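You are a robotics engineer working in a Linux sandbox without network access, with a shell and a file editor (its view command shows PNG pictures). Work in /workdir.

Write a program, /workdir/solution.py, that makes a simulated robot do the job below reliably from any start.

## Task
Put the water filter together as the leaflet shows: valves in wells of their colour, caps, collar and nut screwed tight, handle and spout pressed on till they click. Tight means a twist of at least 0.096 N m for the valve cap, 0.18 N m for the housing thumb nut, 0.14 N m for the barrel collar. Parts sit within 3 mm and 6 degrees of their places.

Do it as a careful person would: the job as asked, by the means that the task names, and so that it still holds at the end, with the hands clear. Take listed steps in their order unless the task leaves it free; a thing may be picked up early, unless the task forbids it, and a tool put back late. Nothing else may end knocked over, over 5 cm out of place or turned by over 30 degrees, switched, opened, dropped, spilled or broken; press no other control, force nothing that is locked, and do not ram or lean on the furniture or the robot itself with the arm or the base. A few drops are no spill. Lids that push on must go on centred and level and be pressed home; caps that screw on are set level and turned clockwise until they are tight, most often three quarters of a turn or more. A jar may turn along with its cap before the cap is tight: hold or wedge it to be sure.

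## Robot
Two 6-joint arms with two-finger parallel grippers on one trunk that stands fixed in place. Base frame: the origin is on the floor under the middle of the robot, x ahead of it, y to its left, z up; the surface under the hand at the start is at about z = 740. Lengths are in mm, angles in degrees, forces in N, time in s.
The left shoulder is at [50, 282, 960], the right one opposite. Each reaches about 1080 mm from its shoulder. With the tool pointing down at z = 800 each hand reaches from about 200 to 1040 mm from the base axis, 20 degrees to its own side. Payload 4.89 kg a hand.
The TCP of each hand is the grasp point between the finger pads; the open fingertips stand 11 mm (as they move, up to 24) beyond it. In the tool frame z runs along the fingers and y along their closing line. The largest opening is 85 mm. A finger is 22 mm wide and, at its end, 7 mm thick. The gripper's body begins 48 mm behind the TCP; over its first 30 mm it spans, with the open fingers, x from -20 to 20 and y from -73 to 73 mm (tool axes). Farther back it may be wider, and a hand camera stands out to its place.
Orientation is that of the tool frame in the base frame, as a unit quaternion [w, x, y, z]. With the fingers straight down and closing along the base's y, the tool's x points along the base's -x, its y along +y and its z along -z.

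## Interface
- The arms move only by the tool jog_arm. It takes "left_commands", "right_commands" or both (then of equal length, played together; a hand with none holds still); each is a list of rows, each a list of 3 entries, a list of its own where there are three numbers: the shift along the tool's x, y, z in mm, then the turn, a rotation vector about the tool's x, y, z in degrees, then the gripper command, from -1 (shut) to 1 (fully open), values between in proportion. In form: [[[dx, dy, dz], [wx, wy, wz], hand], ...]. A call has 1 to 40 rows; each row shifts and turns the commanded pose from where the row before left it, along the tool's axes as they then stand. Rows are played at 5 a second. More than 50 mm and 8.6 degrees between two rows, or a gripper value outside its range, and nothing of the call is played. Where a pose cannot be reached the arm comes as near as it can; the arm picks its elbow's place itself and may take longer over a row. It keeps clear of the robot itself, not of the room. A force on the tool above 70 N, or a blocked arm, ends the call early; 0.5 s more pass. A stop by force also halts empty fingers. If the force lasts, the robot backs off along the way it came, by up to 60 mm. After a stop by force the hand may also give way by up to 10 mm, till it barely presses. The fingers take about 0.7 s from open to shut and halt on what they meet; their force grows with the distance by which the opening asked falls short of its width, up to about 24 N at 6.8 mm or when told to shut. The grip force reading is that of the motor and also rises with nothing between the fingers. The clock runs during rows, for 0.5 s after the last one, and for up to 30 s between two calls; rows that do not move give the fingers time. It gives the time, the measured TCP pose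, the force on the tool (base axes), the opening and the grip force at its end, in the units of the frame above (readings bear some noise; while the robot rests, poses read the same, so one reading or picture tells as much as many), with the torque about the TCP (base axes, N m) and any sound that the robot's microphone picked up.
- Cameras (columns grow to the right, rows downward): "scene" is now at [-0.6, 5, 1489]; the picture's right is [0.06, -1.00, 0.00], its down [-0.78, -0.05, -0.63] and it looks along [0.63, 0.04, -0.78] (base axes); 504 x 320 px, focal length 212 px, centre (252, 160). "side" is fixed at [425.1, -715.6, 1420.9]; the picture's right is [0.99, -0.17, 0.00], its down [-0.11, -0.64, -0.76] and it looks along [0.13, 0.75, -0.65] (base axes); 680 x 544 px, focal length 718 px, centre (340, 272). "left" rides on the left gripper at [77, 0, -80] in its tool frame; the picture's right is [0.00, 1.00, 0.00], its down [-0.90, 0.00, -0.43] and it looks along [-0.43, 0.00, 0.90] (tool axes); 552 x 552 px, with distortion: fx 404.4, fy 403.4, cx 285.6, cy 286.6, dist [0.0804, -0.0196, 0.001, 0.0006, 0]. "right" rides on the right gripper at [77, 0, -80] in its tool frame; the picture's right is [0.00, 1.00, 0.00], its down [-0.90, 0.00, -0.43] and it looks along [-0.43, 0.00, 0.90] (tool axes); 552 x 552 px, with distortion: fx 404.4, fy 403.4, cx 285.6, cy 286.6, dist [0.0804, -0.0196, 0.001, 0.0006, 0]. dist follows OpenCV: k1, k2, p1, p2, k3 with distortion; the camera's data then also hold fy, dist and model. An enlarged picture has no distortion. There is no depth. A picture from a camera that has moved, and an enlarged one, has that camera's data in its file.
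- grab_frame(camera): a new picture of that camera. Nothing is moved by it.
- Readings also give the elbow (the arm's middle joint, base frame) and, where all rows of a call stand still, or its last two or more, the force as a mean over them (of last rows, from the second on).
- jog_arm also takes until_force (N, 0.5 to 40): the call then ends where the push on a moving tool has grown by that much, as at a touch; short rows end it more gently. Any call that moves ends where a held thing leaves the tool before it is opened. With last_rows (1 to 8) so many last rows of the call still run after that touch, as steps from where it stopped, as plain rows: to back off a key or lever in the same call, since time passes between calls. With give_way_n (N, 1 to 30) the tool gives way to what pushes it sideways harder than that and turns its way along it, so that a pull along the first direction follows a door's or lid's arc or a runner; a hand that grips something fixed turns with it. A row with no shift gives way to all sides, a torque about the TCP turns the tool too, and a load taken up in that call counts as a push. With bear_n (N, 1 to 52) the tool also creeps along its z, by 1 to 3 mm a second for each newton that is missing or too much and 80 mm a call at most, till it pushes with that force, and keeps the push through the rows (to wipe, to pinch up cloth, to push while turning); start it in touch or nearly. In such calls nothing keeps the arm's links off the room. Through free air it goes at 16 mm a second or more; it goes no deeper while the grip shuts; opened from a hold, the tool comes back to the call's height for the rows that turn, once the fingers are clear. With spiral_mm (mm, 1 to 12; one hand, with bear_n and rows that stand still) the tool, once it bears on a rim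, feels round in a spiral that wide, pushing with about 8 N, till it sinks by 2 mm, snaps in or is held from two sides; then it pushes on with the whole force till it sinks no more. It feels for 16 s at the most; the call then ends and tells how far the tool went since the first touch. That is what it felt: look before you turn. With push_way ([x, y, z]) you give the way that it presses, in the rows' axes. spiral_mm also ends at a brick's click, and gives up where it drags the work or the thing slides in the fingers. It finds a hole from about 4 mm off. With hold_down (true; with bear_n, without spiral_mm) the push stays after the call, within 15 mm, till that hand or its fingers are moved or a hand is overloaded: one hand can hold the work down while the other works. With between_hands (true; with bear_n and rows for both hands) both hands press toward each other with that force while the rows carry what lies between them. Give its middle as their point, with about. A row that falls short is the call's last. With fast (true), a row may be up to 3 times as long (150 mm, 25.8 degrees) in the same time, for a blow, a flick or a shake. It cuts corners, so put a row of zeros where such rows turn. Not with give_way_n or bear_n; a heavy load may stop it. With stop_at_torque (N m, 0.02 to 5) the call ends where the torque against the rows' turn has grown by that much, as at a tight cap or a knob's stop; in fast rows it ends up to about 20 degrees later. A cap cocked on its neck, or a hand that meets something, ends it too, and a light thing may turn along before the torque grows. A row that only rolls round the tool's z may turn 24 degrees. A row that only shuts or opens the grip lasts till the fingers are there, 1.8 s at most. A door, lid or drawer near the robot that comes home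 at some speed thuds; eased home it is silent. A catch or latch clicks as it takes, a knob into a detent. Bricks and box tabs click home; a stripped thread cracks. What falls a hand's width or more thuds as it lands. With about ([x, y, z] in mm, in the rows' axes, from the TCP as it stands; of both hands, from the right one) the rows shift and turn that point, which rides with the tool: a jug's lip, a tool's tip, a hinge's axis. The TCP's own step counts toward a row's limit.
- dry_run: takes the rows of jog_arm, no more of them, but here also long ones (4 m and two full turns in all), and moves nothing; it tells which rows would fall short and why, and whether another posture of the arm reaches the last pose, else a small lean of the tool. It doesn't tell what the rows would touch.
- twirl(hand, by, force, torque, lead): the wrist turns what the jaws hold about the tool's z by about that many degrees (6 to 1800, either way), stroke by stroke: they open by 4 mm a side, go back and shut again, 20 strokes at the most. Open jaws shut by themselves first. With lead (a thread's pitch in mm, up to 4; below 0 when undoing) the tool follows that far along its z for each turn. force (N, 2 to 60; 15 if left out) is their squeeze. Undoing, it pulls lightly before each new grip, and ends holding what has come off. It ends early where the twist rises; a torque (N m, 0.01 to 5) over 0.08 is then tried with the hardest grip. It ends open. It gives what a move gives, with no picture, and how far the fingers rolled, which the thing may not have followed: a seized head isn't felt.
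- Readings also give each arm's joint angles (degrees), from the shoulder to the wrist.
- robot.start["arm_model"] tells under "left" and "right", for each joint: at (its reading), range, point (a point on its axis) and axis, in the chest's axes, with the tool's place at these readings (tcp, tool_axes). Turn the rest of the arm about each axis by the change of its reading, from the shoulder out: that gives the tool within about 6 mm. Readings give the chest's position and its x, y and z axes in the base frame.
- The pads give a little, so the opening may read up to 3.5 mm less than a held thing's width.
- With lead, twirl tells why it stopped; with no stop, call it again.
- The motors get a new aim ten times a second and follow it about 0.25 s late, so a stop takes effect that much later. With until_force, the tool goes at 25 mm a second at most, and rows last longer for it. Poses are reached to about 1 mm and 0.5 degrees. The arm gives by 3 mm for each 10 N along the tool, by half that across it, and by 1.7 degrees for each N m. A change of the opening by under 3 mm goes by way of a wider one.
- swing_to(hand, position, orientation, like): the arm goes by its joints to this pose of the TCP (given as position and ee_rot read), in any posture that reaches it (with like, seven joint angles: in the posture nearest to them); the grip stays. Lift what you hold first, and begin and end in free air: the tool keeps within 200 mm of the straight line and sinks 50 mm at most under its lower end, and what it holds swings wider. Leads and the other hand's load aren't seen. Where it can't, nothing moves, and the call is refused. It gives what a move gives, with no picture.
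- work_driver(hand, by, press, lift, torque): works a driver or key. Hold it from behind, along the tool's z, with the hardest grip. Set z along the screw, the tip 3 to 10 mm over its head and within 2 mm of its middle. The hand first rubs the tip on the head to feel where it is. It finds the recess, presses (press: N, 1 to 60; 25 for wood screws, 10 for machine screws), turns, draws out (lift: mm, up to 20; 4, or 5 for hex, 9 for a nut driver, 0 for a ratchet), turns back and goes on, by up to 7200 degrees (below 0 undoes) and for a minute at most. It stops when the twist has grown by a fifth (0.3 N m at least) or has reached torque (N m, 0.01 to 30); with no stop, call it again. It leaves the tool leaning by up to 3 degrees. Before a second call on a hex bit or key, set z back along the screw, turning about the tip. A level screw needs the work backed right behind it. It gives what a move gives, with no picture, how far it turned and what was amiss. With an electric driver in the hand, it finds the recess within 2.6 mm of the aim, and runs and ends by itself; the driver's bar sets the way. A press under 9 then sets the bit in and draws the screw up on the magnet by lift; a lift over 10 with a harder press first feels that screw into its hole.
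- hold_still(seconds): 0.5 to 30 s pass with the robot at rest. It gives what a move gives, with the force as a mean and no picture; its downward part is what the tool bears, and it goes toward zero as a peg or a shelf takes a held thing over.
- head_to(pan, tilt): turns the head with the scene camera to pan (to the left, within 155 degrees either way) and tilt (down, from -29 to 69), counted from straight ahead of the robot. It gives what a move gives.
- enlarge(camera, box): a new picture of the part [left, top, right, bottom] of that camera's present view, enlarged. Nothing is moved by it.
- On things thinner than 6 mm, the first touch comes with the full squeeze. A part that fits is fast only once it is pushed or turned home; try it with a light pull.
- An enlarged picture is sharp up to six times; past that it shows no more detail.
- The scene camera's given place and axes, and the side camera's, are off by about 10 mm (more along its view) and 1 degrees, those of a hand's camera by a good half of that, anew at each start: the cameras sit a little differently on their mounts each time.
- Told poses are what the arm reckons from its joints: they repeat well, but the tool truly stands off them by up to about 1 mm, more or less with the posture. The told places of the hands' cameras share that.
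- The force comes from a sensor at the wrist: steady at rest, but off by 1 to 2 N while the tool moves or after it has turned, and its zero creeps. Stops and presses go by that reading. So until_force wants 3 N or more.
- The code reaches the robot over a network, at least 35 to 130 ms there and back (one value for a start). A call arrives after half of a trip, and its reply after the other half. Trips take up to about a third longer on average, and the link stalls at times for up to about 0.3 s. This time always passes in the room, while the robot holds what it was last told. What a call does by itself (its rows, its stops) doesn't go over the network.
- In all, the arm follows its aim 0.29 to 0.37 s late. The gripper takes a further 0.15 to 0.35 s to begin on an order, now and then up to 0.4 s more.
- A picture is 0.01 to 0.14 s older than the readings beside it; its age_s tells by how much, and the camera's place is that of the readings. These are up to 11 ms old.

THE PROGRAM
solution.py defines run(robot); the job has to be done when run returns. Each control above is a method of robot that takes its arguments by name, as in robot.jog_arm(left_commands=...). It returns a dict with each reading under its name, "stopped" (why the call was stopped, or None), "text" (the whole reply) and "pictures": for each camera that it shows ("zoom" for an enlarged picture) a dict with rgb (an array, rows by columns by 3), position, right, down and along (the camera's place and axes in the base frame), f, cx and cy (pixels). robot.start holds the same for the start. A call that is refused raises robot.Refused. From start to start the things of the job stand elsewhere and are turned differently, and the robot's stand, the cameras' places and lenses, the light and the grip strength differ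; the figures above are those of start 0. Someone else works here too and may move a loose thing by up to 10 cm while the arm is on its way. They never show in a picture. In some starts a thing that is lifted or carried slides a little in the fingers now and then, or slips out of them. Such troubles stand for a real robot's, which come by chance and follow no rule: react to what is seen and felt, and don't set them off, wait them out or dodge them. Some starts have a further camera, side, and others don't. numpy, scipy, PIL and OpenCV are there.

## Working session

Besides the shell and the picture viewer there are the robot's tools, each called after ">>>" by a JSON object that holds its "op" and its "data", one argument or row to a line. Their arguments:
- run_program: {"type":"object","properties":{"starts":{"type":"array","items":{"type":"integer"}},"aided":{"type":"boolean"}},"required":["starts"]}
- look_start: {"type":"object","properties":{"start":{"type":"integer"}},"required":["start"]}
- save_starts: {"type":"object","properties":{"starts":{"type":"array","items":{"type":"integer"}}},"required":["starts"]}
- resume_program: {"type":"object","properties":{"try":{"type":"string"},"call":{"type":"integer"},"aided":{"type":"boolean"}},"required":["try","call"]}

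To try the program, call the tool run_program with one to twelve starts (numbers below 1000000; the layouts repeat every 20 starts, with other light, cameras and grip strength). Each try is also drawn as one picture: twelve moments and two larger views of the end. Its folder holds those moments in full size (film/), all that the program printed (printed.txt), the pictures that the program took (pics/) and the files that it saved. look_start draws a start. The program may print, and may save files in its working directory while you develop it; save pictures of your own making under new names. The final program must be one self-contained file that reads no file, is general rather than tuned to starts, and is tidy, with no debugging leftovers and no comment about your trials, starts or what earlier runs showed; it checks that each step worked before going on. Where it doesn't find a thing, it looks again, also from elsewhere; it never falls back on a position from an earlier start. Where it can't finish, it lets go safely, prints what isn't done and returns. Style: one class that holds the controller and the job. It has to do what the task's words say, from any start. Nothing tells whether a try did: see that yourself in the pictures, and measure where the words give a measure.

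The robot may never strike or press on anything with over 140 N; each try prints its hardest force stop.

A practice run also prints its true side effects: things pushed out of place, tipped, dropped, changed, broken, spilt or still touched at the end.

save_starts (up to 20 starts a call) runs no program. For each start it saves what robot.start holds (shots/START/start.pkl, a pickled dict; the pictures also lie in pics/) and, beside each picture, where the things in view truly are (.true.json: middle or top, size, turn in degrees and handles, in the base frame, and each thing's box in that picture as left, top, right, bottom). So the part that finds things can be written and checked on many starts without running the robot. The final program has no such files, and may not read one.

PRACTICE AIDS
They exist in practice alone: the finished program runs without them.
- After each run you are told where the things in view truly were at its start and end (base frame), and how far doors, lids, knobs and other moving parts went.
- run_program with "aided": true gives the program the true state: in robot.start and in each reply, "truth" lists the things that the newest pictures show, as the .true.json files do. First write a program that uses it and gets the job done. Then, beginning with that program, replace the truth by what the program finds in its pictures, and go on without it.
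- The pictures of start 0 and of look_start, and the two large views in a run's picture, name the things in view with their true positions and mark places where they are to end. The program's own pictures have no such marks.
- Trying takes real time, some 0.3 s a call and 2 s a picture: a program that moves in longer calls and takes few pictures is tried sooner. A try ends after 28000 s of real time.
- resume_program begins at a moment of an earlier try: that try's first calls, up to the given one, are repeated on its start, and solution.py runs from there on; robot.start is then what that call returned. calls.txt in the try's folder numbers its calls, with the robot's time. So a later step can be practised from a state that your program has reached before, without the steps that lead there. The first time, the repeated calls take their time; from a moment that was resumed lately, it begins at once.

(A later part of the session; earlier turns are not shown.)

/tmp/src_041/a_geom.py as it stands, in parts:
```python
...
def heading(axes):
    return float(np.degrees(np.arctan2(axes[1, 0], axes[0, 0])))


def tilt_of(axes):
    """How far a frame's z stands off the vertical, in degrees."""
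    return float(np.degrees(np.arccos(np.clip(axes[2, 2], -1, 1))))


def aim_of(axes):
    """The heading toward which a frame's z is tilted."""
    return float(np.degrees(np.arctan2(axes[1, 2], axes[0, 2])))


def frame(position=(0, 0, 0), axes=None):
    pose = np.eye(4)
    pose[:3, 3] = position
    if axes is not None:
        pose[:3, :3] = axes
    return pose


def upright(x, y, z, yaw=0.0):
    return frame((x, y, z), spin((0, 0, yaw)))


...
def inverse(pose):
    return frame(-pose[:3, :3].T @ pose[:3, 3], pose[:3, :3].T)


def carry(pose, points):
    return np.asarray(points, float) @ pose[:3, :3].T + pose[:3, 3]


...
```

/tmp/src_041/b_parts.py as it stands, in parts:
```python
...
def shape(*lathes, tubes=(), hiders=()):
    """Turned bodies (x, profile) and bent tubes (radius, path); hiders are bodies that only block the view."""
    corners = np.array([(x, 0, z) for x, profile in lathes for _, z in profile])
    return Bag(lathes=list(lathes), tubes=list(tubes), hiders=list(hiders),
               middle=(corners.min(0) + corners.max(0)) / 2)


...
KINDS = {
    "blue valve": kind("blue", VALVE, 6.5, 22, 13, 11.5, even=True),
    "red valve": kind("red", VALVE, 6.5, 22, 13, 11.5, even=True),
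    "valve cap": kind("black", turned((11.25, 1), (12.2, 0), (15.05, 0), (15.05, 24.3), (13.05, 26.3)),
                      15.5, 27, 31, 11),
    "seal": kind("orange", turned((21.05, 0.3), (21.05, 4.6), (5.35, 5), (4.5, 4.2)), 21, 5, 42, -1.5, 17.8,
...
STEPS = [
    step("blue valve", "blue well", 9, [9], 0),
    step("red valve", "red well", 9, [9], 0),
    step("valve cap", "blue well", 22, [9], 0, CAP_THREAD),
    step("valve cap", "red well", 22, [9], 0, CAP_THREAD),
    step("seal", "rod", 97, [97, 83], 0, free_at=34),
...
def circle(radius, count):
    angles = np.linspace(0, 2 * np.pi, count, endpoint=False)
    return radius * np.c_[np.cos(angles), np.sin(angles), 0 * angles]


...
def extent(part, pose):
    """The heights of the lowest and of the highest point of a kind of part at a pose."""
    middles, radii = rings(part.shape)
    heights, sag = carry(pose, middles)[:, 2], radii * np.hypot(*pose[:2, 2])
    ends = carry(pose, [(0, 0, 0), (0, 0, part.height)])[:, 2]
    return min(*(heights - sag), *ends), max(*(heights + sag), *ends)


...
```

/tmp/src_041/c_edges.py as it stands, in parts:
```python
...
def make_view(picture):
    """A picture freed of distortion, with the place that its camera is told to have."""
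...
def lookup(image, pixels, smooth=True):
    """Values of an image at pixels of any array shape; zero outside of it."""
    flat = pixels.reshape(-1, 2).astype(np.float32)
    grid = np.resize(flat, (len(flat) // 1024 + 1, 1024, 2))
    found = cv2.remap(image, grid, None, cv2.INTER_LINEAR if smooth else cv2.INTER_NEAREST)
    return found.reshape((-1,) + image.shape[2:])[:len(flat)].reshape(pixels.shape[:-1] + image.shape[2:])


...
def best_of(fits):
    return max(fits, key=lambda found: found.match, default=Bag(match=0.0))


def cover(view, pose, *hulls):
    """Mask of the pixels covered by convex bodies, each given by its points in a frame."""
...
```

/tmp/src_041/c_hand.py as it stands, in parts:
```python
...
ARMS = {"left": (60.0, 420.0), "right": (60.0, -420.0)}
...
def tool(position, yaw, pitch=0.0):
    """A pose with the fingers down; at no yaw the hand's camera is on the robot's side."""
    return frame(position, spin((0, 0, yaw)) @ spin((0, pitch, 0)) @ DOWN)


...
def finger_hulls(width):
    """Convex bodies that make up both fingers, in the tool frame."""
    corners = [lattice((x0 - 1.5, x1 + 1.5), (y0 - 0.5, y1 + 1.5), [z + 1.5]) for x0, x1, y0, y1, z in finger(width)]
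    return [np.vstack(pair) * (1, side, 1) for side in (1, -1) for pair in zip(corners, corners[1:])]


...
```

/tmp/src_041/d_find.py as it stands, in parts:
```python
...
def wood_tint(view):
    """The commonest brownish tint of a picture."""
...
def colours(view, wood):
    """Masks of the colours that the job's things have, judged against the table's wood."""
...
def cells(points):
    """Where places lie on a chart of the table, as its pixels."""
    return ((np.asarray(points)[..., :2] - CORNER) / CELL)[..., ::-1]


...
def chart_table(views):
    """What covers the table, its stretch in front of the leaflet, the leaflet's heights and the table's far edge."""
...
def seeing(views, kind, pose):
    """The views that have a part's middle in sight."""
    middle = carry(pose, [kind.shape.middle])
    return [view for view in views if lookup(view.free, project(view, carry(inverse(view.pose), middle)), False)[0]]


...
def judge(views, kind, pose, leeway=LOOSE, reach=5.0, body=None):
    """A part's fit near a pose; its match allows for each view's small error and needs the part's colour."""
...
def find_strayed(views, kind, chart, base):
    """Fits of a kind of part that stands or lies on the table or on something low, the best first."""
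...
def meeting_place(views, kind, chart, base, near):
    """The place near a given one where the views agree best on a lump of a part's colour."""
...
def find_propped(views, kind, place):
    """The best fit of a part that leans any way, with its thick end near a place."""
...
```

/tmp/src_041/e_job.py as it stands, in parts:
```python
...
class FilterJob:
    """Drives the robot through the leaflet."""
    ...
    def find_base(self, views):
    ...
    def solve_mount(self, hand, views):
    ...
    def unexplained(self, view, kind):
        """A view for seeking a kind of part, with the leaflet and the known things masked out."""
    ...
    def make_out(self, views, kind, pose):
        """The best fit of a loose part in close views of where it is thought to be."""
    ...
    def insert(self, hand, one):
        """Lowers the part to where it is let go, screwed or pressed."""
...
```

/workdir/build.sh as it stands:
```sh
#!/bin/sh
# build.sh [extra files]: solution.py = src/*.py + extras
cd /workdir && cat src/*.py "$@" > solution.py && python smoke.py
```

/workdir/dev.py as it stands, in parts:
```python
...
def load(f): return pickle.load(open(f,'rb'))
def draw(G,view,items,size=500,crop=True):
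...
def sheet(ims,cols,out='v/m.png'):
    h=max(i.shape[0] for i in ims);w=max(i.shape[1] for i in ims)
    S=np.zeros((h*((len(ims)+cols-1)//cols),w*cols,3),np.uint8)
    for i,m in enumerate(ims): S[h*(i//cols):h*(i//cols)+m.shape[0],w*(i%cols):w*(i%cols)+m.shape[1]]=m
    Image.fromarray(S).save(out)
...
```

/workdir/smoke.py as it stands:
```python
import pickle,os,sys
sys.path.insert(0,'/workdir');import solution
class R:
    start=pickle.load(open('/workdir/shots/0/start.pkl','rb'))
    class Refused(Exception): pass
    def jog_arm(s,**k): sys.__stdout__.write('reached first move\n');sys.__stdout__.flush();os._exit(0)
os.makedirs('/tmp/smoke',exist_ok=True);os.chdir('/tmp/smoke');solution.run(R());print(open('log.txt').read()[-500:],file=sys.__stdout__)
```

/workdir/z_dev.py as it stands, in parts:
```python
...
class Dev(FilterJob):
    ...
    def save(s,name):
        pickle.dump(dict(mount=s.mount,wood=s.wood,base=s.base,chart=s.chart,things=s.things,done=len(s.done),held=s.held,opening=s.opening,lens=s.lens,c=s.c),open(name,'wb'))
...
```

View /workdir/runs/041_start266/film.png

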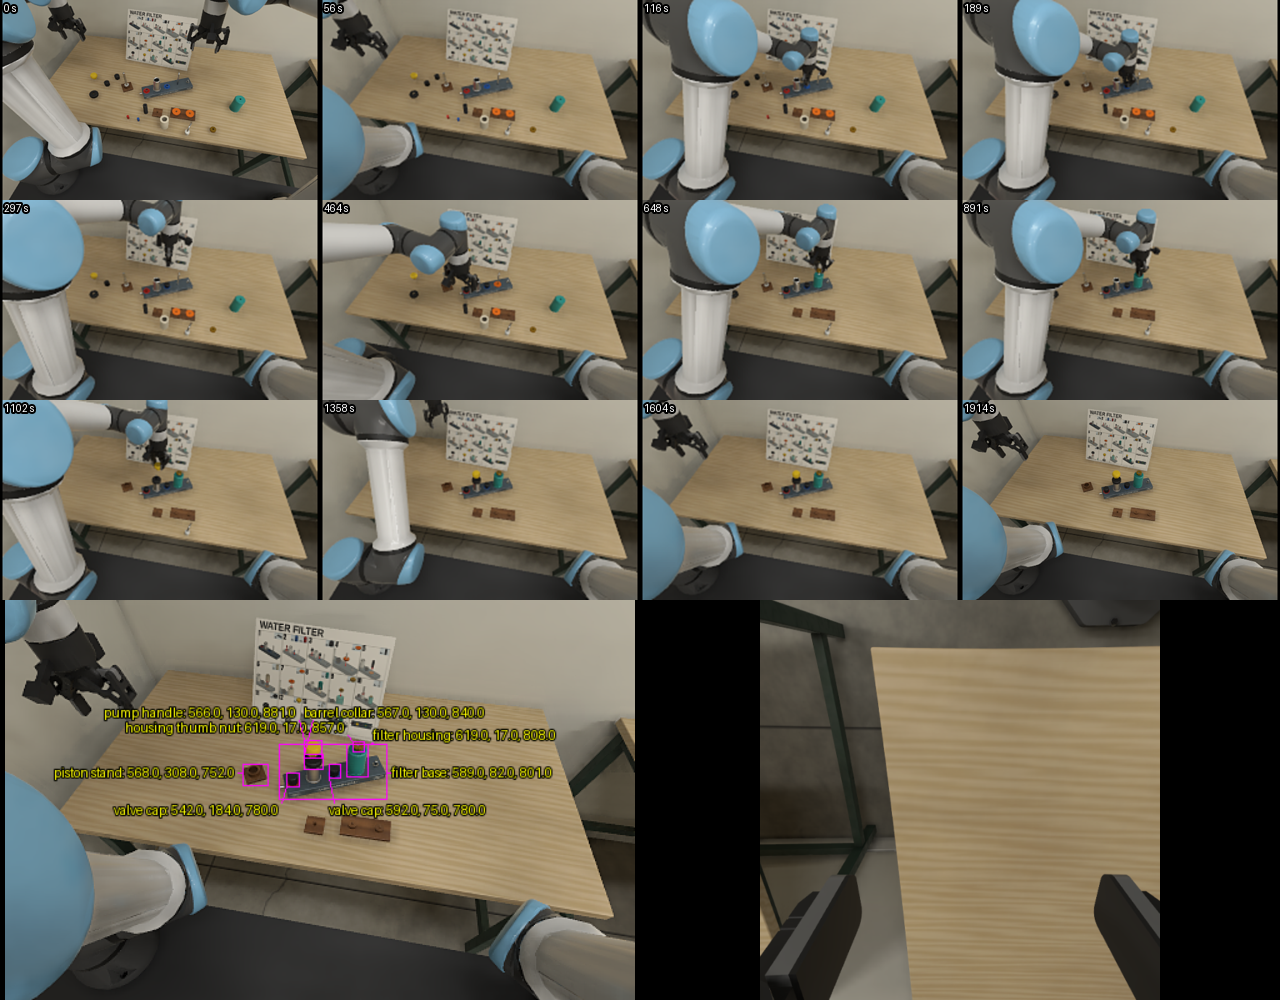

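```bash
cd /workdir; ls runs/041_start266; wc -l runs/041_start266/calls.txt; sed -n 590,720p runs/041_start266/calls.txt | cut -c1-220
```

```text
calls.txt
film
film.png
pics
printed.txt
solution.py
895 runs/041_start266/calls.txt
590 1042.7 s jog_arm
591 1048.8 s jog_arm
592 1050.9 s jog_arm
593 1055.0 s jog_arm
594 1056.0 s jog_arm
595 1057.0 s jog_arm
596 1058.0 s jog_arm
597 1059.1 s jog_arm
598 1060.1 s jog_arm
599 1061.1 s jog_arm
600 1062.1 s jog_arm
601 1063.1 s jog_arm
602 1064.1 s jog_arm
603 1065.1 s jog_arm
604 1066.1 s jog_arm
605 1067.1 s jog_arm
606 1068.1 s jog_arm
607 1069.1 s jog_arm
608 1070.1 s jog_arm
609 1071.1 s jog_arm
610 1072.1 s jog_arm
611 1073.1 s jog_arm
612 1074.1 s jog_arm
613 1075.0 s jog_arm
614 1076.0 s jog_arm
615 1077.0 s jog_arm
616 1078.0 s jog_arm
617 1079.0 s jog_arm
618 1081.0 s jog_arm
619 1083.2 s jog_arm
620 1083.3 s grab_frame
621 1087.0 s jog_arm
622 1087.1 s grab_frame
623 1089.2 s jog_arm
624 1089.3 s enlarge
625 1092.6 s jog_arm
626 1094.6 s jog_arm
627 1096.4 s jog_arm
628 1101.7 s jog_arm
629 1101.8 s enlarge
630 1103.4 s jog_arm
631 1104.8 s jog_arm
632 1105.8 s jog_arm
633 1109.0 s jog_arm
634 1110.3 s jog_arm
635 1112.2 s jog_arm
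636 1112.2 s grab_frame
637 1116.1 s jog_arm
638 1119.9 s jog_arm
639 1120.0 s grab_frame
640 1122.0 s jog_arm
641 1122.1 s enlarge
642 1126.9 s jog_arm
643 1128.3 s jog_arm
644 1130.1 s jog_arm
645 1132.5 s jog_arm
646 1133.9 s jog_arm
647 1136.3 s jog_arm
648 1140.1 s jog_arm
649 1142.9 s jog_arm
650 1143.0 s grab_frame
651 1145.9 s jog_arm
652 1146.0 s grab_frame
653 1148.7 s jog_arm
654 1148.8 s grab_frame
655 1151.7 s jog_arm
656 1151.8 s grab_frame
657 1154.2 s jog_arm
658 1157.0 s jog_arm
659 1157.3 s grab_frame
660 1160.0 s jog_arm
661 1160.1 s grab_frame
662 1162.7 s jog_arm
663 1162.8 s grab_frame
664 1165.7 s jog_arm
665 1165.8 s grab_frame
666 1180.3 s jog_arm
667 1180.5 s enlarge
668 1182.9 s jog_arm
669 1183.0 s enlarge
670 1185.5 s jog_arm
671 1185.7 s enlarge
672 1188.2 s jog_arm
673 1188.3 s enlarge
674 1222.8 s jog_arm
675 1222.9 s enlarge
676 1225.4 s jog_arm
677 1225.5 s enlarge
678 1228.0 s jog_arm
679 1228.1 s enlarge
680 1230.6 s jog_arm
681 1230.7 s enlarge
682 1262.5 s jog_arm
683 1262.6 s grab_frame
684 1264.7 s jog_arm
685 1264.8 s enlarge
686 1268.4 s jog_arm
687 1270.0 s jog_arm
688 1272.0 s jog_arm
689 1276.5 s jog_arm
690 1277.9 s jog_arm
691 1280.3 s jog_arm
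692 1283.7 s jog_arm
693 1286.0 s jog_arm
694 1286.2 s grab_frame
695 1288.8 s jog_arm
696 1288.9 s grab_frame
697 1291.3 s jog_arm
698 1291.5 s grab_frame
699 1294.3 s jog_arm
700 1294.4 s grab_frame
701 1296.5 s jog_arm
702 1298.9 s jog_arm
703 1299.0 s grab_frame
704 1301.7 s jog_arm
705 1301.8 s grab_frame
706 1304.3 s jog_arm
707 1304.4 s grab_frame
708 1307.3 s jog_arm
709 1307.4 s grab_frame
710 1318.4 s jog_arm
711 1318.6 s enlarge
712 1321.0 s jog_arm
713 1321.1 s enlarge
714 1323.6 s jog_arm
715 1323.7 s enlarge
716 1326.2 s jog_arm
717 1326.3 s enlarge
718 1353.9 s jog_arm
719 1357.9 s jog_arm
720 1358.0 s enlarge
```

```bash
cd /workdir; md5sum solution.py; ls runs/041_start266/pics | grep png | sort -n | awk -F_ '$1>635 && $1<900' | tr '\n' ' '
```

```text
15ce44875a4e932c68b621c5fef5fbdb  solution.py
673_left.png 675_left.png 677_zoom.png 683_zoom.png 690_left.png 693_right.png 695_zoom.png 704_left.png 706_left.png 708_left.png 710_left.png 713_right.png 716_right.png 718_right.png 720_right.png 722_zoom.png 724_zoom.png 726_zoom.png 728_zoom.png 731_zoom.png 733_zoom.png 735_zoom.png 737_zoom.png 739_right.png 741_zoom.png 750_left.png 753_left.png 755_left.png 757_left.png 760_right.png 762_right.png 764_right.png 766_right.png 768_zoom.png 770_zoom.png 772_zoom.png 774_zoom.png 778_zoom.png 780_zoom.png 782_zoom.png 784_zoom.png 786_zoom.png 788_zoom.png 790_left.png 792_left.png 794_left.png 796_left.png 799_right.png 801_right.png 803_right.png 805_right.png 808_zoom.png 810_zoom.png 812_zoom.png 814_zoom.png 816_zoom.png 818_zoom.png 820_right.png 822_zoom.png 827_left.png 829_left.png 831_left.png 834_left.png 837_right.png 839_right.png 841_right.png 843_right.png 845_zoom.png 847_zoom.png 849_zoom.png 851_zoom.png 853_zoom.png 855_zoom.png 857_zoom.png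 859_zoom.png 863_zoom.png 865_zoom.png 867_zoom.png 869_zoom.png 871_zoom.png 873_left.png 875_left.png 877_left.png 879_left.png 881_left.png 884_right.png 886_right.png 888_right.png 890_right.png 893_zoom.png 895_zoom.png 897_zoom.png 899_zoom.png 
```

```bash
cd /workdir && python -c "
from PIL import Image, ImageDraw
names='693_right 695_zoom 731_zoom 733_zoom 735_zoom 737_zoom 739_right 741_zoom 820_right 822_zoom'.split()
s=Image.new('RGB',(1600,640))
for i,n in enumerate(names):
    m=Image.open(f'runs/041_start266/pics/{n}.png').resize((320,320)); ImageDraw.Draw(m).text((4,4),n,fill='red'); s.paste(m,(320*(i%5),320*(i//5)))
s.save('/tmp/sp.png')"
```

```text
(no output)
```

View /tmp/sp.png

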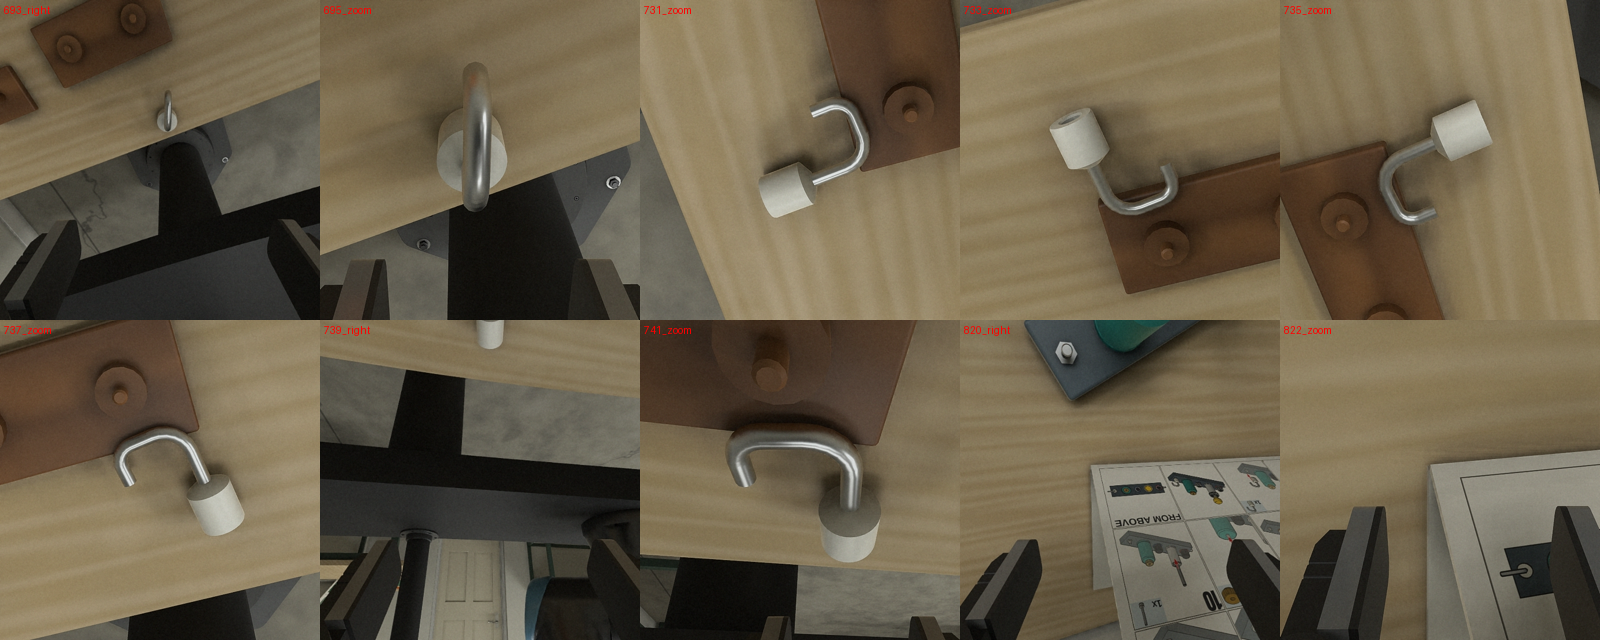

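```bash
cd /workdir && cat z_dev.py mkres.py z_res.py | cut -c1-260; cat /tmp/f.py
```

```text
# ================= dev only
import pickle, traceback, time as _t, inspect as _ins, sys as _sys
np.set_printoptions(precision=2,suppress=True,linewidth=200)
LOG=_sys.stdout
def log(*a): print(*a,file=LOG,flush=True)
def _who(n=2): return _sys._getframe(n).f_code.co_name
def ptxt(p): return f"{p[:3,3].round(1)} tilt {tilt_of(p):.0f} aim {aim_of(p):.0f} head {heading(p):.0f}"
def _wrapfit(fn):
    def f(*a,**k):
        r=fn(*a,**k);who=_who()
        if who in('pick','offer','inspect','check_scene','examine'): log('  fit',who,r.x,'m %.2f sh %.2f'%(r.match,r.share))
        return r
    return f
refine=_wrapfit(refine);refine_part=_wrapfit(refine_part)
class Dev(FilterJob):
    n=0;c=0;one=STEPS[0]
    def call(s,name,**k):
        r=super().call(name,**k);s.c+=1
        if name in('jog_arm','twirl','swing_to'):
            h=k.get('hand') or [x for x in ARMS if x+'_commands' in k][0]
            st=[f.function for f in _ins.stack(0)[1:6] if f.function not in('jog','install','work','run','call')][:3]
            extra=[l for l in r['text'].split('\n') if not l.startswith(('left','right','chest','head','time','truth'))]
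            p=np.array(r[h+'_position']);p=p if s.base is None or not any(x in st for x in('insert','screw','press','offer','twist','regrip','lower','settle')) else carry(inverse(s.base),p)
            log(f"#{s.c} {r['time_s']}",h[0],'<'.join(st),len(k.get(h+'_commands',[])),p,('L'+str(carry(inverse(s.site(s.one,0)),(s.pose(h)@s.held[h].pose)[:3,3]).round(1)) if s.held[h] else ''),'F',r[h+'_force'],'T',r[h+'_ft_torque'],'w',r[h+'_gripper_width']
        return r
    def see(s,h,points=None):
        v=super().see(h,points);return s.keep(v,h,_who())
    def keep(s,v,h,who):
        pickle.dump(dict(rgb=v.rgb.round().astype(np.uint8),f=v.f,centre=v.centre,free=v.free.copy(),tool=v.tool,pose=v.pose,hand=h,wood=s.wood.get(h),width=s.width(h),base=s.base,done=len(s.done),
            held=s.held[h] and vars(s.held[h]).copy(),things=[vars(t).copy() for t in s.things],truth=s.now.get('truth')),open(f'{s.n:03}_{who}.pkl','wb'));log('  pic',s.n,who);s.n+=1
        return v
    def calibrate(s,h):
        m=s.mount[h];super().calibrate(h);d=inverse(m)@s.mount[h];log('mount',h,d[:3,3],turn_of(d[:3,:3]),'base',s.base[:3,3],heading(s.base))
    def save(s,name):
        pickle.dump(dict(mount=s.mount,wood=s.wood,base=s.base,chart=s.chart,things=s.things,done=len(s.done),held=s.held,opening=s.opening,lens=s.lens,c=s.c),open(name,'wb'))
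    def survey(s,*a,**k):
        log('--- survey');t=_t.process_time()
        try: super().survey(*a,**k)
        except Mishap as e: log('MISHAP',e);raise
        log('stock',[(t.name,t.pose[:3,3].round(),round(tilt_of(t.pose))) for t in s.things],'missing',s.missing(),'cpu %.0f'%(_t.process_time()-t));s.save(f'state{s.c}.pkl')
    def examine(s,name,pose):
        log('examine',name,ptxt(pose));r=super().examine(name,pose);log('examined',r.match>.4,ptxt(r.pose) if r.match else '','m %.2f'%r.match);return r
    def look_on_site(s,one):
        n=len(s.things);super().look_on_site(one);log('on site?',ptxt(s.things[-1].pose) if len(s.things)>n else 'no')
    def pick(s,plan):
        log('plan',plan.hand,plan.thing.name,ptxt(plan.thing.pose),'cost %.1f'%plan.cost,'open %.0f'%plan.opening,'lean %.0f'%(180-tilt_of(plan.grasp)),'w',plan.width);return super().pick(plan)
    def measure_hold(s,h,view):
        a=s.held[h].pose;super().measure_hold(h,view);b=s.held[h].pose;log('  hold',b[:3,3]-a[:3,3],turn_of(b[:3,:3]@a[:3,:3].T))
    def persist(s,one):
        s.one=one;log('=====',one.name,one.site);r=super().persist(one);s.save(f'state{s.c}.pkl');return r
    def install(s,one,*a,**k):
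        try: return super().install(one,*a,**k)
        except Mishap as e: log('MISHAP',e);raise
def run(robot):
    global LOG
    LOG=open('log.txt','w')
    job=JOB(robot)
    try: job.work()
    except Exception: print(traceback.format_exc()[-450:]);log(traceback.format_exc())
    print('done',len(job.done),job.now['time_s'])
JOB=Dev
# mkres.py run state [steps]: writes z_res.py, which goes on from a saved state
import sys,zlib,base64
b=base64.b85encode(zlib.compress(open(f'runs/{sys.argv[1]}/state{sys.argv[2]}.pkl','rb').read()))
open('z_res.py','w').write(f'''
import zlib,base64
STATE={b!r}
class Res(Exp):
    install=Dev.install
    def __init__(s,robot):
        robot.start['pictures']={{x:robot.grab_frame(camera=x)['pictures'][x] for x in ARMS}};super().__init__(robot)
        vars(s).update(pickle.loads(zlib.decompress(base64.b85decode(STATE))));s.done=STEPS[:s.done];s.truths=[]
    def work(s):
        for one in STEPS[len(s.done):][:{int(sys.argv[3]) if len(sys.argv)>3 else 1}]:
            ok=s.persist(one);print(one.name,ok)
            if not ok: break
            s.done.append(one)
        s.clear_hands(one)
JOB=Res
''')

import zlib,base64
STATE=b'c%1Cr349gR-T(1>ldu!AA>u+^D`*vQUkkavqheL8MSY4ZprBDfP;qOOMG^E7mDae_6%-Zgj<})_P-I_a6%<84P}z4#a-X>*)26o>p4?>4oSDhz{rZ3ZP4k3ge!n^QoZsC0U;1Y}QIH<l<KDtnL+bSGb^FbI3KL&u^yq$FpTZ%{Zoa)|@4H)fzP8t`-COs(y+@xLy54$g*SiacH12$B_iKCId|RJeZ@;!r;p2rv>g@T+!Xfo;?pF3Aj~AXFd7
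class Res(Exp):
    install=Dev.install
    def __init__(s,robot):
        robot.start['pictures']={x:robot.grab_frame(camera=x)['pictures'][x] for x in ARMS};super().__init__(robot)
        vars(s).update(pickle.loads(zlib.decompress(base64.b85decode(STATE))));s.done=STEPS[:s.done];s.truths=[]
    def work(s):
        for one in STEPS[len(s.done):][:1]:
            ok=s.persist(one);print(one.name,ok)
            if not ok: break
            s.done.append(one)
        s.clear_hands(one)
JOB=Res
import sys,glob,time,re;sys.path.insert(0,'/workdir')
import dev,solution as S,numpy as np
from solution import *
G=vars(S)
def ptxt(p): return f"{p[:3,3].round(1)} tilt {tilt_of(p):.0f} aim {aim_of(p):.0f}"
def job(run,state,first):
    st=dev.load(f'runs/{run}/state{state}.pkl');s=FilterJob.__new__(FilterJob);vars(s).update(st);s.tried=[]
    vs=[dev.view(glob.glob(f'runs/{run}/{n:03}_*.pkl')[0]) for n in range(first,first+4)]
    s.done=STEPS[:vs[0].done];s.things=[Bag(**t) for t in vs[0].things];s.base=vs[0].base;s.surround=lambda p:vs
    return s,vs
if __name__=='__main__':
  one=STEPS[9]
  for run,state,first in (('038_start311',370,78),('038_start311',404,90),('038_start304',516,123),('038_start314',536,122)):
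    s,vs=job(run,state,first);n=len(s.things);t=time.time();s.look_on_site(one);print(run,[ptxt(t.pose) for t in s.things[n:]],round(time.time()-t))
    r=s.make_out(vs,one.kind,s.site(one,90));print('  ',r.match,ptxt(r.pose))
    if len(s.things)>n:
        p=cheapest(s.ready_plans(one,s.things[-1]));print('  ready',p.cost)
  for run,state,first,pose in (('038_start304',468,108,frame((420.3,54.8,754.7),DOWN)),('038_start304',468,108,upright(420.3,54.8,740)),('038_start314',536,126,frame((487.5,-67.9,783.2),DOWN))):
    s,vs=job(run,state,first);r=s.make_out(vs,one.kind,pose);print(run,r.match,ptxt(r.pose))
```

```bash
cd /workdir && cp solution.py /tmp/solution_041.py && cat > solution.py <<'EOF'
def run(robot):
    s = robot.start
    print({k: v for k, v in s.items() if k.startswith("right") or k in ("stopped", "time_s")})
    r = robot.grab_frame(camera="right")
    print([t for t in r.get("truth", []) if "spout" in str(t)])
EOF
```

```text
(no output)
```

>>> {"op": "resume_program", "data": {
  "try": "041_start266",
  "call": 688,
  "aided": true
}}

```text
start 266: the program ran to its end; ended at 1272 s after 1 calls; force stops 0; side effects: pump spout is still touched; picture: runs/042_start266/film.png
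truly, at the start (base frame, mm): filter base middle [591.0, 81.0, 801.0], turned -65.0 degrees; red valve middle [370.0, 243.0, 751.0], turned 79.0 degrees; blue valve middle [366.0, 188.0, 751.0], turned -17.0 degrees; seal middle [439.0, 3.0, 760.0], turned -90.0 degrees; seal middle [440.0, -67.0, 760.0], turned -90.0 degrees; carbon core middle [419.0, 161.0, 775.0], turned -21.0 degrees; ceramic element middle [358.0, 54.0, 775.0], turned -11.0 degrees; filter housing middle [527.0, -303.0, 782.0], turned 96.0 degrees; piston middle [568.0, 308.0, 806.0], turned -59.0 degrees; valve cap middle [630.0, 389.0, 753.0], turned -86.0 degrees; valve cap middle [568.0, 431.0, 753.0], turned 74.0 degrees; housing thumb nut middle [374.0, -185.0, 747.0], turned 89.0 degrees; barrel collar middle [481.0, 477.0, 748.0], turned 41.0 degrees; pump handle middle [608.0, 528.0, 756.0], turned -178.0 degrees; spout middle [349.0, -66.0, 771.0], turned -22.0 degrees; seal rest middle [439.0, -32.0, 753.0], turned -90.0 degrees
truly, at the end (base frame, mm): filter base middle [589.0, 82.0, 801.0], turned -65.0 degrees; red valve middle [542.0, 184.0, 777.0], turned 64.0 degrees; blue valve middle [592.0, 75.0, 777.0], turned 80.0 degrees; seal middle [619.0, 17.0, 843.0], turned -133.0 degrees; seal middle [619.0, 17.0, 768.0], turned -75.0 degrees; carbon core middle [619.0, 17.0, 806.0], turned -27.0 degrees; ceramic element middle [619.0, 17.0, 806.0], turned -24.0 degrees; filter housing middle [619.0, 17.0, 808.0], turned 34.0 degrees; piston middle [566.0, 130.0, 822.0], turned -84.0 degrees; valve cap middle [592.0, 75.0, 780.0], turned -21.0 degrees; valve cap middle [542.0, 184.0, 780.0], turned 25.0 degrees; housing thumb nut middle [619.0, 17.0, 857.0], turned 17.0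 degrees; barrel collar middle [567.0, 130.0, 840.0], turned -15.0 degrees; pump handle middle [566.0, 130.0, 881.0], turned 56.0 degrees; spout middle [389.0, -78.0, 778.0], turned 99.0 degrees; seal rest middle [440.0, -32.0, 753.0], turned -89.0 degrees
{'stopped': None, 'time_s': 1272.0, 'right_position': [386.0, -92.6, 792.5], 'right_ee_rot': [0.027, 0.948, 0.07, -0.31], 'right_force': [1.0, -0.2, -0.4], 'right_ft_torque': [0.03, 0.13, -0.05], 'right_gripper_width': 22.8, 'right_grip_force': 32.6, 'right_joint angles': [23.5, 30.2, 0.0, 105.7, 100.6, 81.5, -167.6], 'right_elbow': [253.0, -328.0, 1327.1], "right joints allow a turn about the tool's z of": [340.0, 0.0]}
[{'name': 'spout', 'centre': [389.0, -78.0, 778.0], 'size': [50.0, 23.0, 62.0], 'yaw': 99.0, 'tilt': 87, 'foot_top_z': [765.0, 791.0]}]
```

```bash
cd /workdir && cp /tmp/solution_041.py solution.py; ls runs/042_start266/pics; cp runs/042_start266/pics/*right.png /tmp/held.png
```

```text
746_right.json
746_right.png
```

View /tmp/held.png

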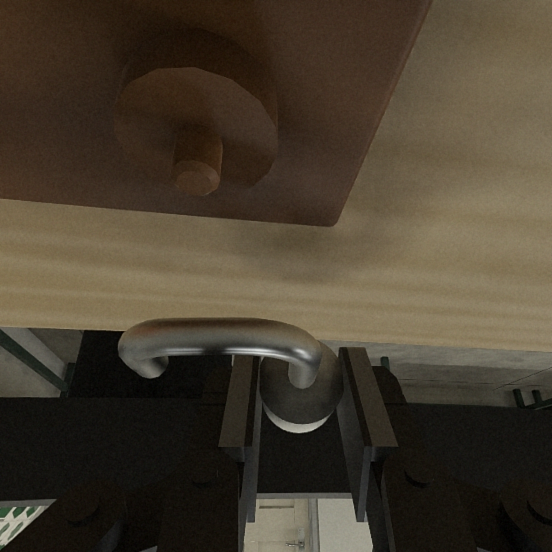

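```bash
cd /workdir && ./build.sh && cat > /tmp/g.py <<'EOF'
import sys,json,glob,time;sys.path.insert(0,'/workdir')
from solution import *
from PIL import Image
np.set_printoptions(precision=2,suppress=True)
R='runs/041_start266/pics/'
def pic(n):
    f=glob.glob(f'{R}{n:03}_*.png')[0];d=json.load(open(f[:-3]+'json'));d['rgb']=np.array(Image.open(f).convert('RGB'));return d
print({k:v for k,v in pic(790).items() if k!='rgb'})
print({k:v for k,v in pic(822).items() if k!='rgb'})
print(sorted(glob.glob(R+'0[0-5]*.png'))[:30])
EOF
python /tmp/g.py | cut -c1-1500
```

```text
reached first move
{'position': [587.0, 325.8, 1177.8], 'right': [-0.0017, 1.0, -0.0072], 'down': [0.9472, 0.0039, 0.3206], 'along': [0.3206, -0.0063, -0.9472], 'f': 404.4, 'cx': 285.6, 'cy': 286.6, 'fy': 403.4, 'dist': [0.0804, -0.0196, 0.001, 0.0006, 0], 'model': 'radial', 'age_s': 0.076}
{'position': [690.0, -56.7, 917.0], 'right': [0.0849, 0.963, 0.2555], 'down': [0.941, -0.1617, 0.2973], 'along': [0.3276, 0.2151, -0.92], 'f': 849.7, 'cx': 298.8, 'cy': 188.0, 'age_s': 0.081}
['runs/041_start266/pics/000_left.png', 'runs/041_start266/pics/000_right.png', 'runs/041_start266/pics/000_scene.png', 'runs/041_start266/pics/000_side.png', 'runs/041_start266/pics/004_left.png', 'runs/041_start266/pics/006_left.png', 'runs/041_start266/pics/009_left.png', 'runs/041_start266/pics/011_left.png', 'runs/041_start266/pics/015_right.png', 'runs/041_start266/pics/018_right.png', 'runs/041_start266/pics/020_right.png', 'runs/041_start266/pics/023_right.png', 'runs/041_start266/pics/026_right.png', 'runs/041_start266/pics/028_right.png', 'runs/041_start266/pics/030_right.png', 'runs/041_start266/pics/033_right.png', 'runs/041_start266/pics/035_right.png', 'runs/041_start266/pics/039_left.png', 'runs/041_start266/pics/042_left.png',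 'runs/041_start266/pics/044_left.png', 'runs/041_start266/pics/046_left.png', 'runs/041_start266/pics/049_left.png', 'runs/041_start266/pics/052_left.png', 'runs/041_start266/pics/054_zoom.png']
```

```bash
cd /workdir && md5sum solution.py /tmp/solution_041.py && cat > /tmp/g.py <<'EOF'
import sys,json,glob,time;sys.path.insert(0,'/workdir')
from solution import *
from PIL import Image
np.set_printoptions(precision=2,suppress=True)
R='runs/041_start266/pics/'
def ptxt(p): return f"{p[:3,3].round(1)} tilt {tilt_of(p):.0f} aim {aim_of(p):.0f}"
M=frame((77,0,-80),Rotation.from_matrix(np.c_[[0,1,0],[-.9,0,-.43],[-.43,0,.9]]).as_matrix())
def view(n):
    f=glob.glob(f'{R}{n:03}_*.png')[0];d=json.load(open(f[:-3]+'json'));d['rgb']=np.array(Image.open(f).convert('RGB'))
    v=make_view(d);v.tool=v.told@inverse(M);v.free&=1-cover(v,v.tool,*finger_hulls(85));return v
s=FilterJob.__new__(FilterJob);s.done=[];s.things=[];s.tried=[];s.mount={'left':M,'right':M};s.base=upright(594,74,740,-65)
for h,ns in (('right',(26,28,30,33,35)),('left',(39,42,44,46,49))):
    s.solve_mount(h,[view(n) for n in ns]);print(h,s.base[:3,3],heading(s.base))
s.done=STEPS[:13];s.calibrated=set(ARMS);wood={}
def hv(h,ns):
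    vs=[view(n) for n in ns]
    if h not in wood: wood[h]=np.median([wood_tint(v) for v in vs],axis=0)
    for v in vs: v.pose=v.tool@s.mount[h];v.colours=colours(v,wood[h]);v.hand=h
    return vs
kind=KINDS['spout']
for L,Rr,site,ex in (((790,792,794,796),(799,801,803,805),(808,810,812,814),[(816,818)]),((827,829,831,834),(837,839,841,843),(845,847,849,851),[])):
    vs=hv('left',L)+hv('right',Rr);s.find_base(vs);s.chart=chart_table(vs)
    sv=hv('right',site)
    def show(t,r):
        m=carry(r.pose,kind.shape.middle);print(t,'%.2f'%r.match,ptxt(r.pose),'mid',m,'usable',lookup(s.chart.usable,cells([m]),False),'leaf',lookup(s.chart.leaflet,cells([m]),False),'ext',np.round(extent(kind,r.pose)),flush=True)
    r=s.make_out(sv,kind,s.site(STEPS[13],11));show('site',r)
    c=find_strayed([s.unexplained(v,kind) for v in vs],kind,s.chart,s.base)
    for f in c[:4]: show('stray',f)
    for ns in ex:
        for p in [r]+c[:1]: show('examined',s.make_out(hv('right',ns),kind,p.pose))
EOF
timeout 560 python /tmp/g.py | cut -c1-250
```

```text
15ce44875a4e932c68b621c5fef5fbdb  solution.py
15ce44875a4e932c68b621c5fef5fbdb  /tmp/solution_041.py
right [593.56  74.72 740.  ] -64.50259896801977
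left [592.92  74.84 740.  ] -64.72569460487952
site 0.27 [653.2 -56.1 753.8] tilt 74 aim 116 mid [648.42 -46.14 756.99] usable [1] leaf [0.] ext [743. 772.]
stray 0.62 [765.2 -31.4 767.1] tilt 87 aim 88 mid [765.54 -19.98 767.64] usable [1] leaf [0.] ext [756. 780.]
stray 0.60 [770.6 -30.8 754.1] tilt 87 aim 88 mid [770.97 -19.33 754.62] usable [1] leaf [0.] ext [743. 767.]
stray 0.59 [763.8 -30.6 752.4] tilt 87 aim 89 mid [764.04 -19.12 752.97] usable [1] leaf [0.] ext [741. 765.]
stray 0.59 [764.1 -30.6 752.2] tilt 87 aim 89 mid [764.29 -19.15 752.68] usable [1] leaf [0.] ext [741. 765.]
examined 0.80 [762.  -17.7 752.8] tilt 88 aim -6 mid [773.4  -18.76 753.27] usable [1] leaf [0.] ext [741. 765.]
examined 0.80 [762.  -17.7 752.8] tilt 88 aim -6 mid [773.4  -18.76 753.27] usable [1] leaf [0.] ext [741. 765.]
site 0.28 [653.1 -56.7 755.5] tilt 74 aim 115 mid [648.4  -46.68 758.64] usable [1] leaf [0.] ext [745. 773.]
stray 0.48 [816.2 382.6 739.6] tilt 3 aim 94 mid [816.17 383.18 751.02] usable [1] leaf [0.] ext [740. 801.]
stray 0.46 [805.1 385.7 757.1] tilt 3 aim 101 mid [804.98 386.26 768.51] usable [1] leaf [0.] ext [757. 819.]
stray 0.39 [798.6 387.4 767.2] tilt 4 aim 125 mid [798.17 387.98 778.68] usable [1] leaf [0.] ext [767. 829.]
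stray 0.35 [756.9 -32.6 766.4] tilt 94 aim 89 mid [757.09 -21.15 765.74] usable [1] leaf [0.] ext [751. 778.]
```

```bash
cd /workdir && cat dev.py | cut -c1-200 && python - <<'EOF'
src=open('/tmp/g.py').read()
src=src[:src.index("for L,Rr")]
open('/tmp/g0.py','w').write(src)
exec(src)
import dev
ims=[]
for L,Rr in (((4,6,9,11),(15,18,20,23)),((790,792,794,796),(799,801,803,805)),((827,829,831,834),(837,839,841,843))):
    vs=hv('left',L)+hv('right',Rr);c=chart_table(vs)
    im=np.dstack([c.covered*160+40,c.usable*100+c.covered*100,c.leaflet*0.9]).astype(np.uint8).copy()
    for p in ((773,-19),(816,383)): cv2.circle(im,cells(p).round().astype(int).tolist(),3,(255,0,0),-1)
    ims.append(im[::-1,::-1])
top=np.hstack(ims)
bot=np.hstack([cv2.resize(view(n).rgb.astype(np.uint8),(405,405)) for n in (816,818,801,827)])
Image.fromarray(np.vstack([top,bot])).save('/tmp/ch.png')
EOF
```

```text
import pickle,glob,sys
from PIL import Image
import numpy as np, cv2
np.set_printoptions(precision=2,suppress=True,linewidth=170)
def load(f): return pickle.load(open(f,'rb'))
def draw(G,view,items,size=500,crop=True):
    px=np.vstack([G['edges_in'](view,s,p).pixels for s,p in items]+[np.zeros((0,2))])
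    H,W=view.rgb.shape[:2]
    if crop and len(px):
        lo,hi=px.min(0)-15,px.max(0)+15;c=(lo+hi)/2;w=max(hi-lo);lo=c-w/2
    else: lo=np.zeros(2);w=max(H,W)
    k=size/w
    im=cv2.warpAffine(view.rgb,np.array([[k,0,-lo[0]*k],[0,k,-lo[1]*k]]),(size,size),flags=cv2.INTER_CUBIC)
    im=(255*(im.clip(0,255)/255)**.75).astype(np.uint8)
    for q in (px-lo)*k: cv2.circle(im,(int(q[0]*16),int(q[1]*16)),10,(255,0,255),-1,cv2.LINE_AA,4)
    return im
def sheet(ims,cols,out='v/m.png'):
    h=max(i.shape[0] for i in ims);w=max(i.shape[1] for i in ims)
    S=np.zeros((h*((len(ims)+cols-1)//cols),w*cols,3),np.uint8)
    for i,m in enumerate(ims): S[h*(i//cols):h*(i//cols)+m.shape[0],w*(i%cols):w*(i%cols)+m.shape[1]]=m
    Image.fromarray(S).save(out)
def plane(G,view,o,ex,ey,xr,yr,k,grid=10):
    xs=np.arange(xr[0],xr[1],1/k);ys=np.arange(yr[1],yr[0],-1/k)
    P=np.array(o)+xs[None,:,None]*np.array(ex)+ys[:,None,None]*np.array(ey)
    im=G['lookup'](view.rgb,G['project'](view,G['carry'](G['inverse'](view.pose),P)))
    im=(255*(im.clip(0,255)/255)**.75).astype(np.uint8)
    ov=im.copy()
    for x in range(int(np.ceil(xr[0]/grid)*grid),int(xr[1]),grid):
        u=int(round((x-xr[0])*k));cv2.line(ov,(u,0),(u,9999),(255,255,255),1);
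    for y in range(int(np.ceil(yr[0]/grid)*grid),int(yr[1]),grid):
        u=int(round((yr[1]-y)*k));cv2.line(ov,(0,u),(9999,u),(255,255,255),1)
    im=cv2.addWeighted(im,.7,ov,.3,0)
    for x in range(int(np.ceil(xr[0]/grid)*grid),int(xr[1]),grid): cv2.putText(im,str(x),(int((x-xr[0])*k)+1,10),0,.35,(0,0,0))
    for y in range(int(np.ceil(yr[0]/grid)*grid),int(yr[1]),grid): cv2.putText(im,str(y),(1,int((yr[1]-y)*k)-1),0,.35,(0,0,0))
    return im
def view(f):
    import solution as S
    p=load(f);v=S.Bag(**p);v.rgb=v.rgb.astype(np.float32)
    if v.wood is not None: v.colours=S.colours(v,v.wood)
    return v
right [593.56  74.72 740.  ] -64.50259896801977
left [592.92  74.84 740.  ] -64.72569460487952
```

View /tmp/ch.png

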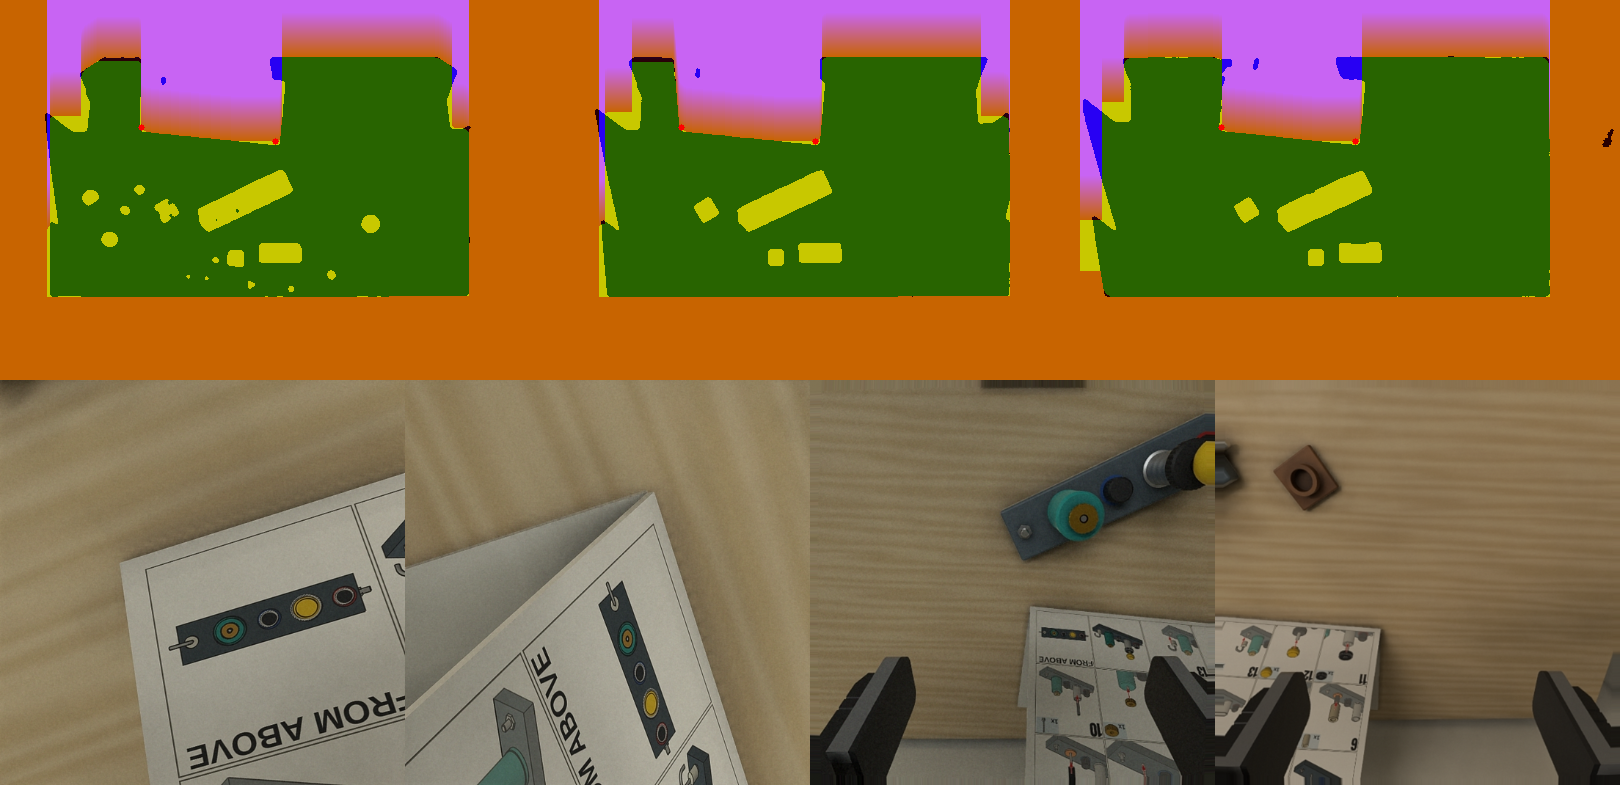

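```bash
cd /workdir && cat > /tmp/g2.py <<'EOF'
exec(open('/tmp/g0.py').read())
import dev
vs=hv('left',(790,792,794,796))+hv('right',(799,801,803,805));s.find_base(vs);s.chart=chart_table(vs)
us=[s.unexplained(v,kind) for v in vs];c=find_strayed(us,kind,s.chart,s.base)[0]
ims=[]
def rep(t,views,f):
    vv=seeing(views,kind,f.pose);print(t,'%.2f'%f.match,ptxt(f.pose),'share %.2f'%f.share,'count',f.count,'seeing',len(vv))
    for v in (vv or views)[:2]:
        w=Bag(**vars(v));w.rgb=v.rgb*(0.5+0.5*v.free[...,None]);ims.append(dev.draw(globals(),w,[(kind.shape,inverse(v.pose)@f.pose)],400))
rep('stray',us,c)
ev=[s.unexplained(v,kind) for v in hv('right',(816,818))]
fs=[judge(ev,kind,c.pose),*find_strayed(ev,kind,s.chart,s.base)];b=best_of(fs);rep('close',ev,b)
p=find_propped(ev,kind,meeting_place(ev,kind,s.chart,s.base,carry(c.pose,kind.shape.middle)));rep('propped',ev,p)
ev=[s.unexplained(v,kind) for v in hv('right',(731,733,735,737))]
r=s.make_out(hv('right',(731,733,735,737)),kind,upright(375,-90,740));rep('real',ev,judge(ev,kind,r.pose))
vs=hv('left',(704,706,708,710))+hv('right',(713,716,718,720));s.chart=chart_table(vs)
for f in find_strayed([s.unexplained(v,kind) for v in vs],kind,s.chart,s.base)[:12]: print('  %.2f'%f.match,ptxt(f.pose),'share %.2f'%f.share)
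dev.sheet(ims,4,'/tmp/m.png')
EOF
timeout 560 python /tmp/g2.py | cut -c1-200
```

```text
right [593.56  74.72 740.  ] -64.50259896801977
left [592.92  74.84 740.  ] -64.72569460487952
stray 0.62 [765.2 -31.4 767.1] tilt 87 aim 88 share 0.33 count 84 seeing 0
close 0.80 [762.2 -15.9 753.3] tilt 87 aim -6 share 0.47 count 190 seeing 1
propped 0.50 [773.3 -32.2 746.5] tilt 85 aim 85 share 0.49 count 197 seeing 1
real 0.62 [359.9 -97.1 750.9] tilt 89 aim 9 share 1.00 count 1498 seeing 4
  0.66 [358.4 -97.6 753. ] tilt 92 aim 12 share 0.80
  0.63 [358.4 -97.8 753.2] tilt 92 aim 12 share 0.80
  0.61 [357.8 -96.9 753.1] tilt 95 aim 8 share 0.80
  0.60 [357.7 -96.9 753.3] tilt 95 aim 8 share 0.83
  0.58 [358.6 -93.9 767.5] tilt 98 aim 11 share 1.00
  0.57 [358.1 -98.3 753.1] tilt 95 aim 15 share 0.80
  0.57 [357.9 -95.7 752.3] tilt 93 aim 1 share 0.83
  0.57 [359.2 -86.5 775.1] tilt 96 aim 5 share 1.00
  0.56 [359.6 -98.2 767.5] tilt 97 aim 13 share 1.00
  0.56 [359.3 -89.8 767.2] tilt 93 aim 6 share 1.00
  0.55 [ 360.2 -101.   767.9] tilt 98 aim 12 share 1.00
  0.55 [359.2 -89.9 767.3] tilt 93 aim 5 share 1.00
```

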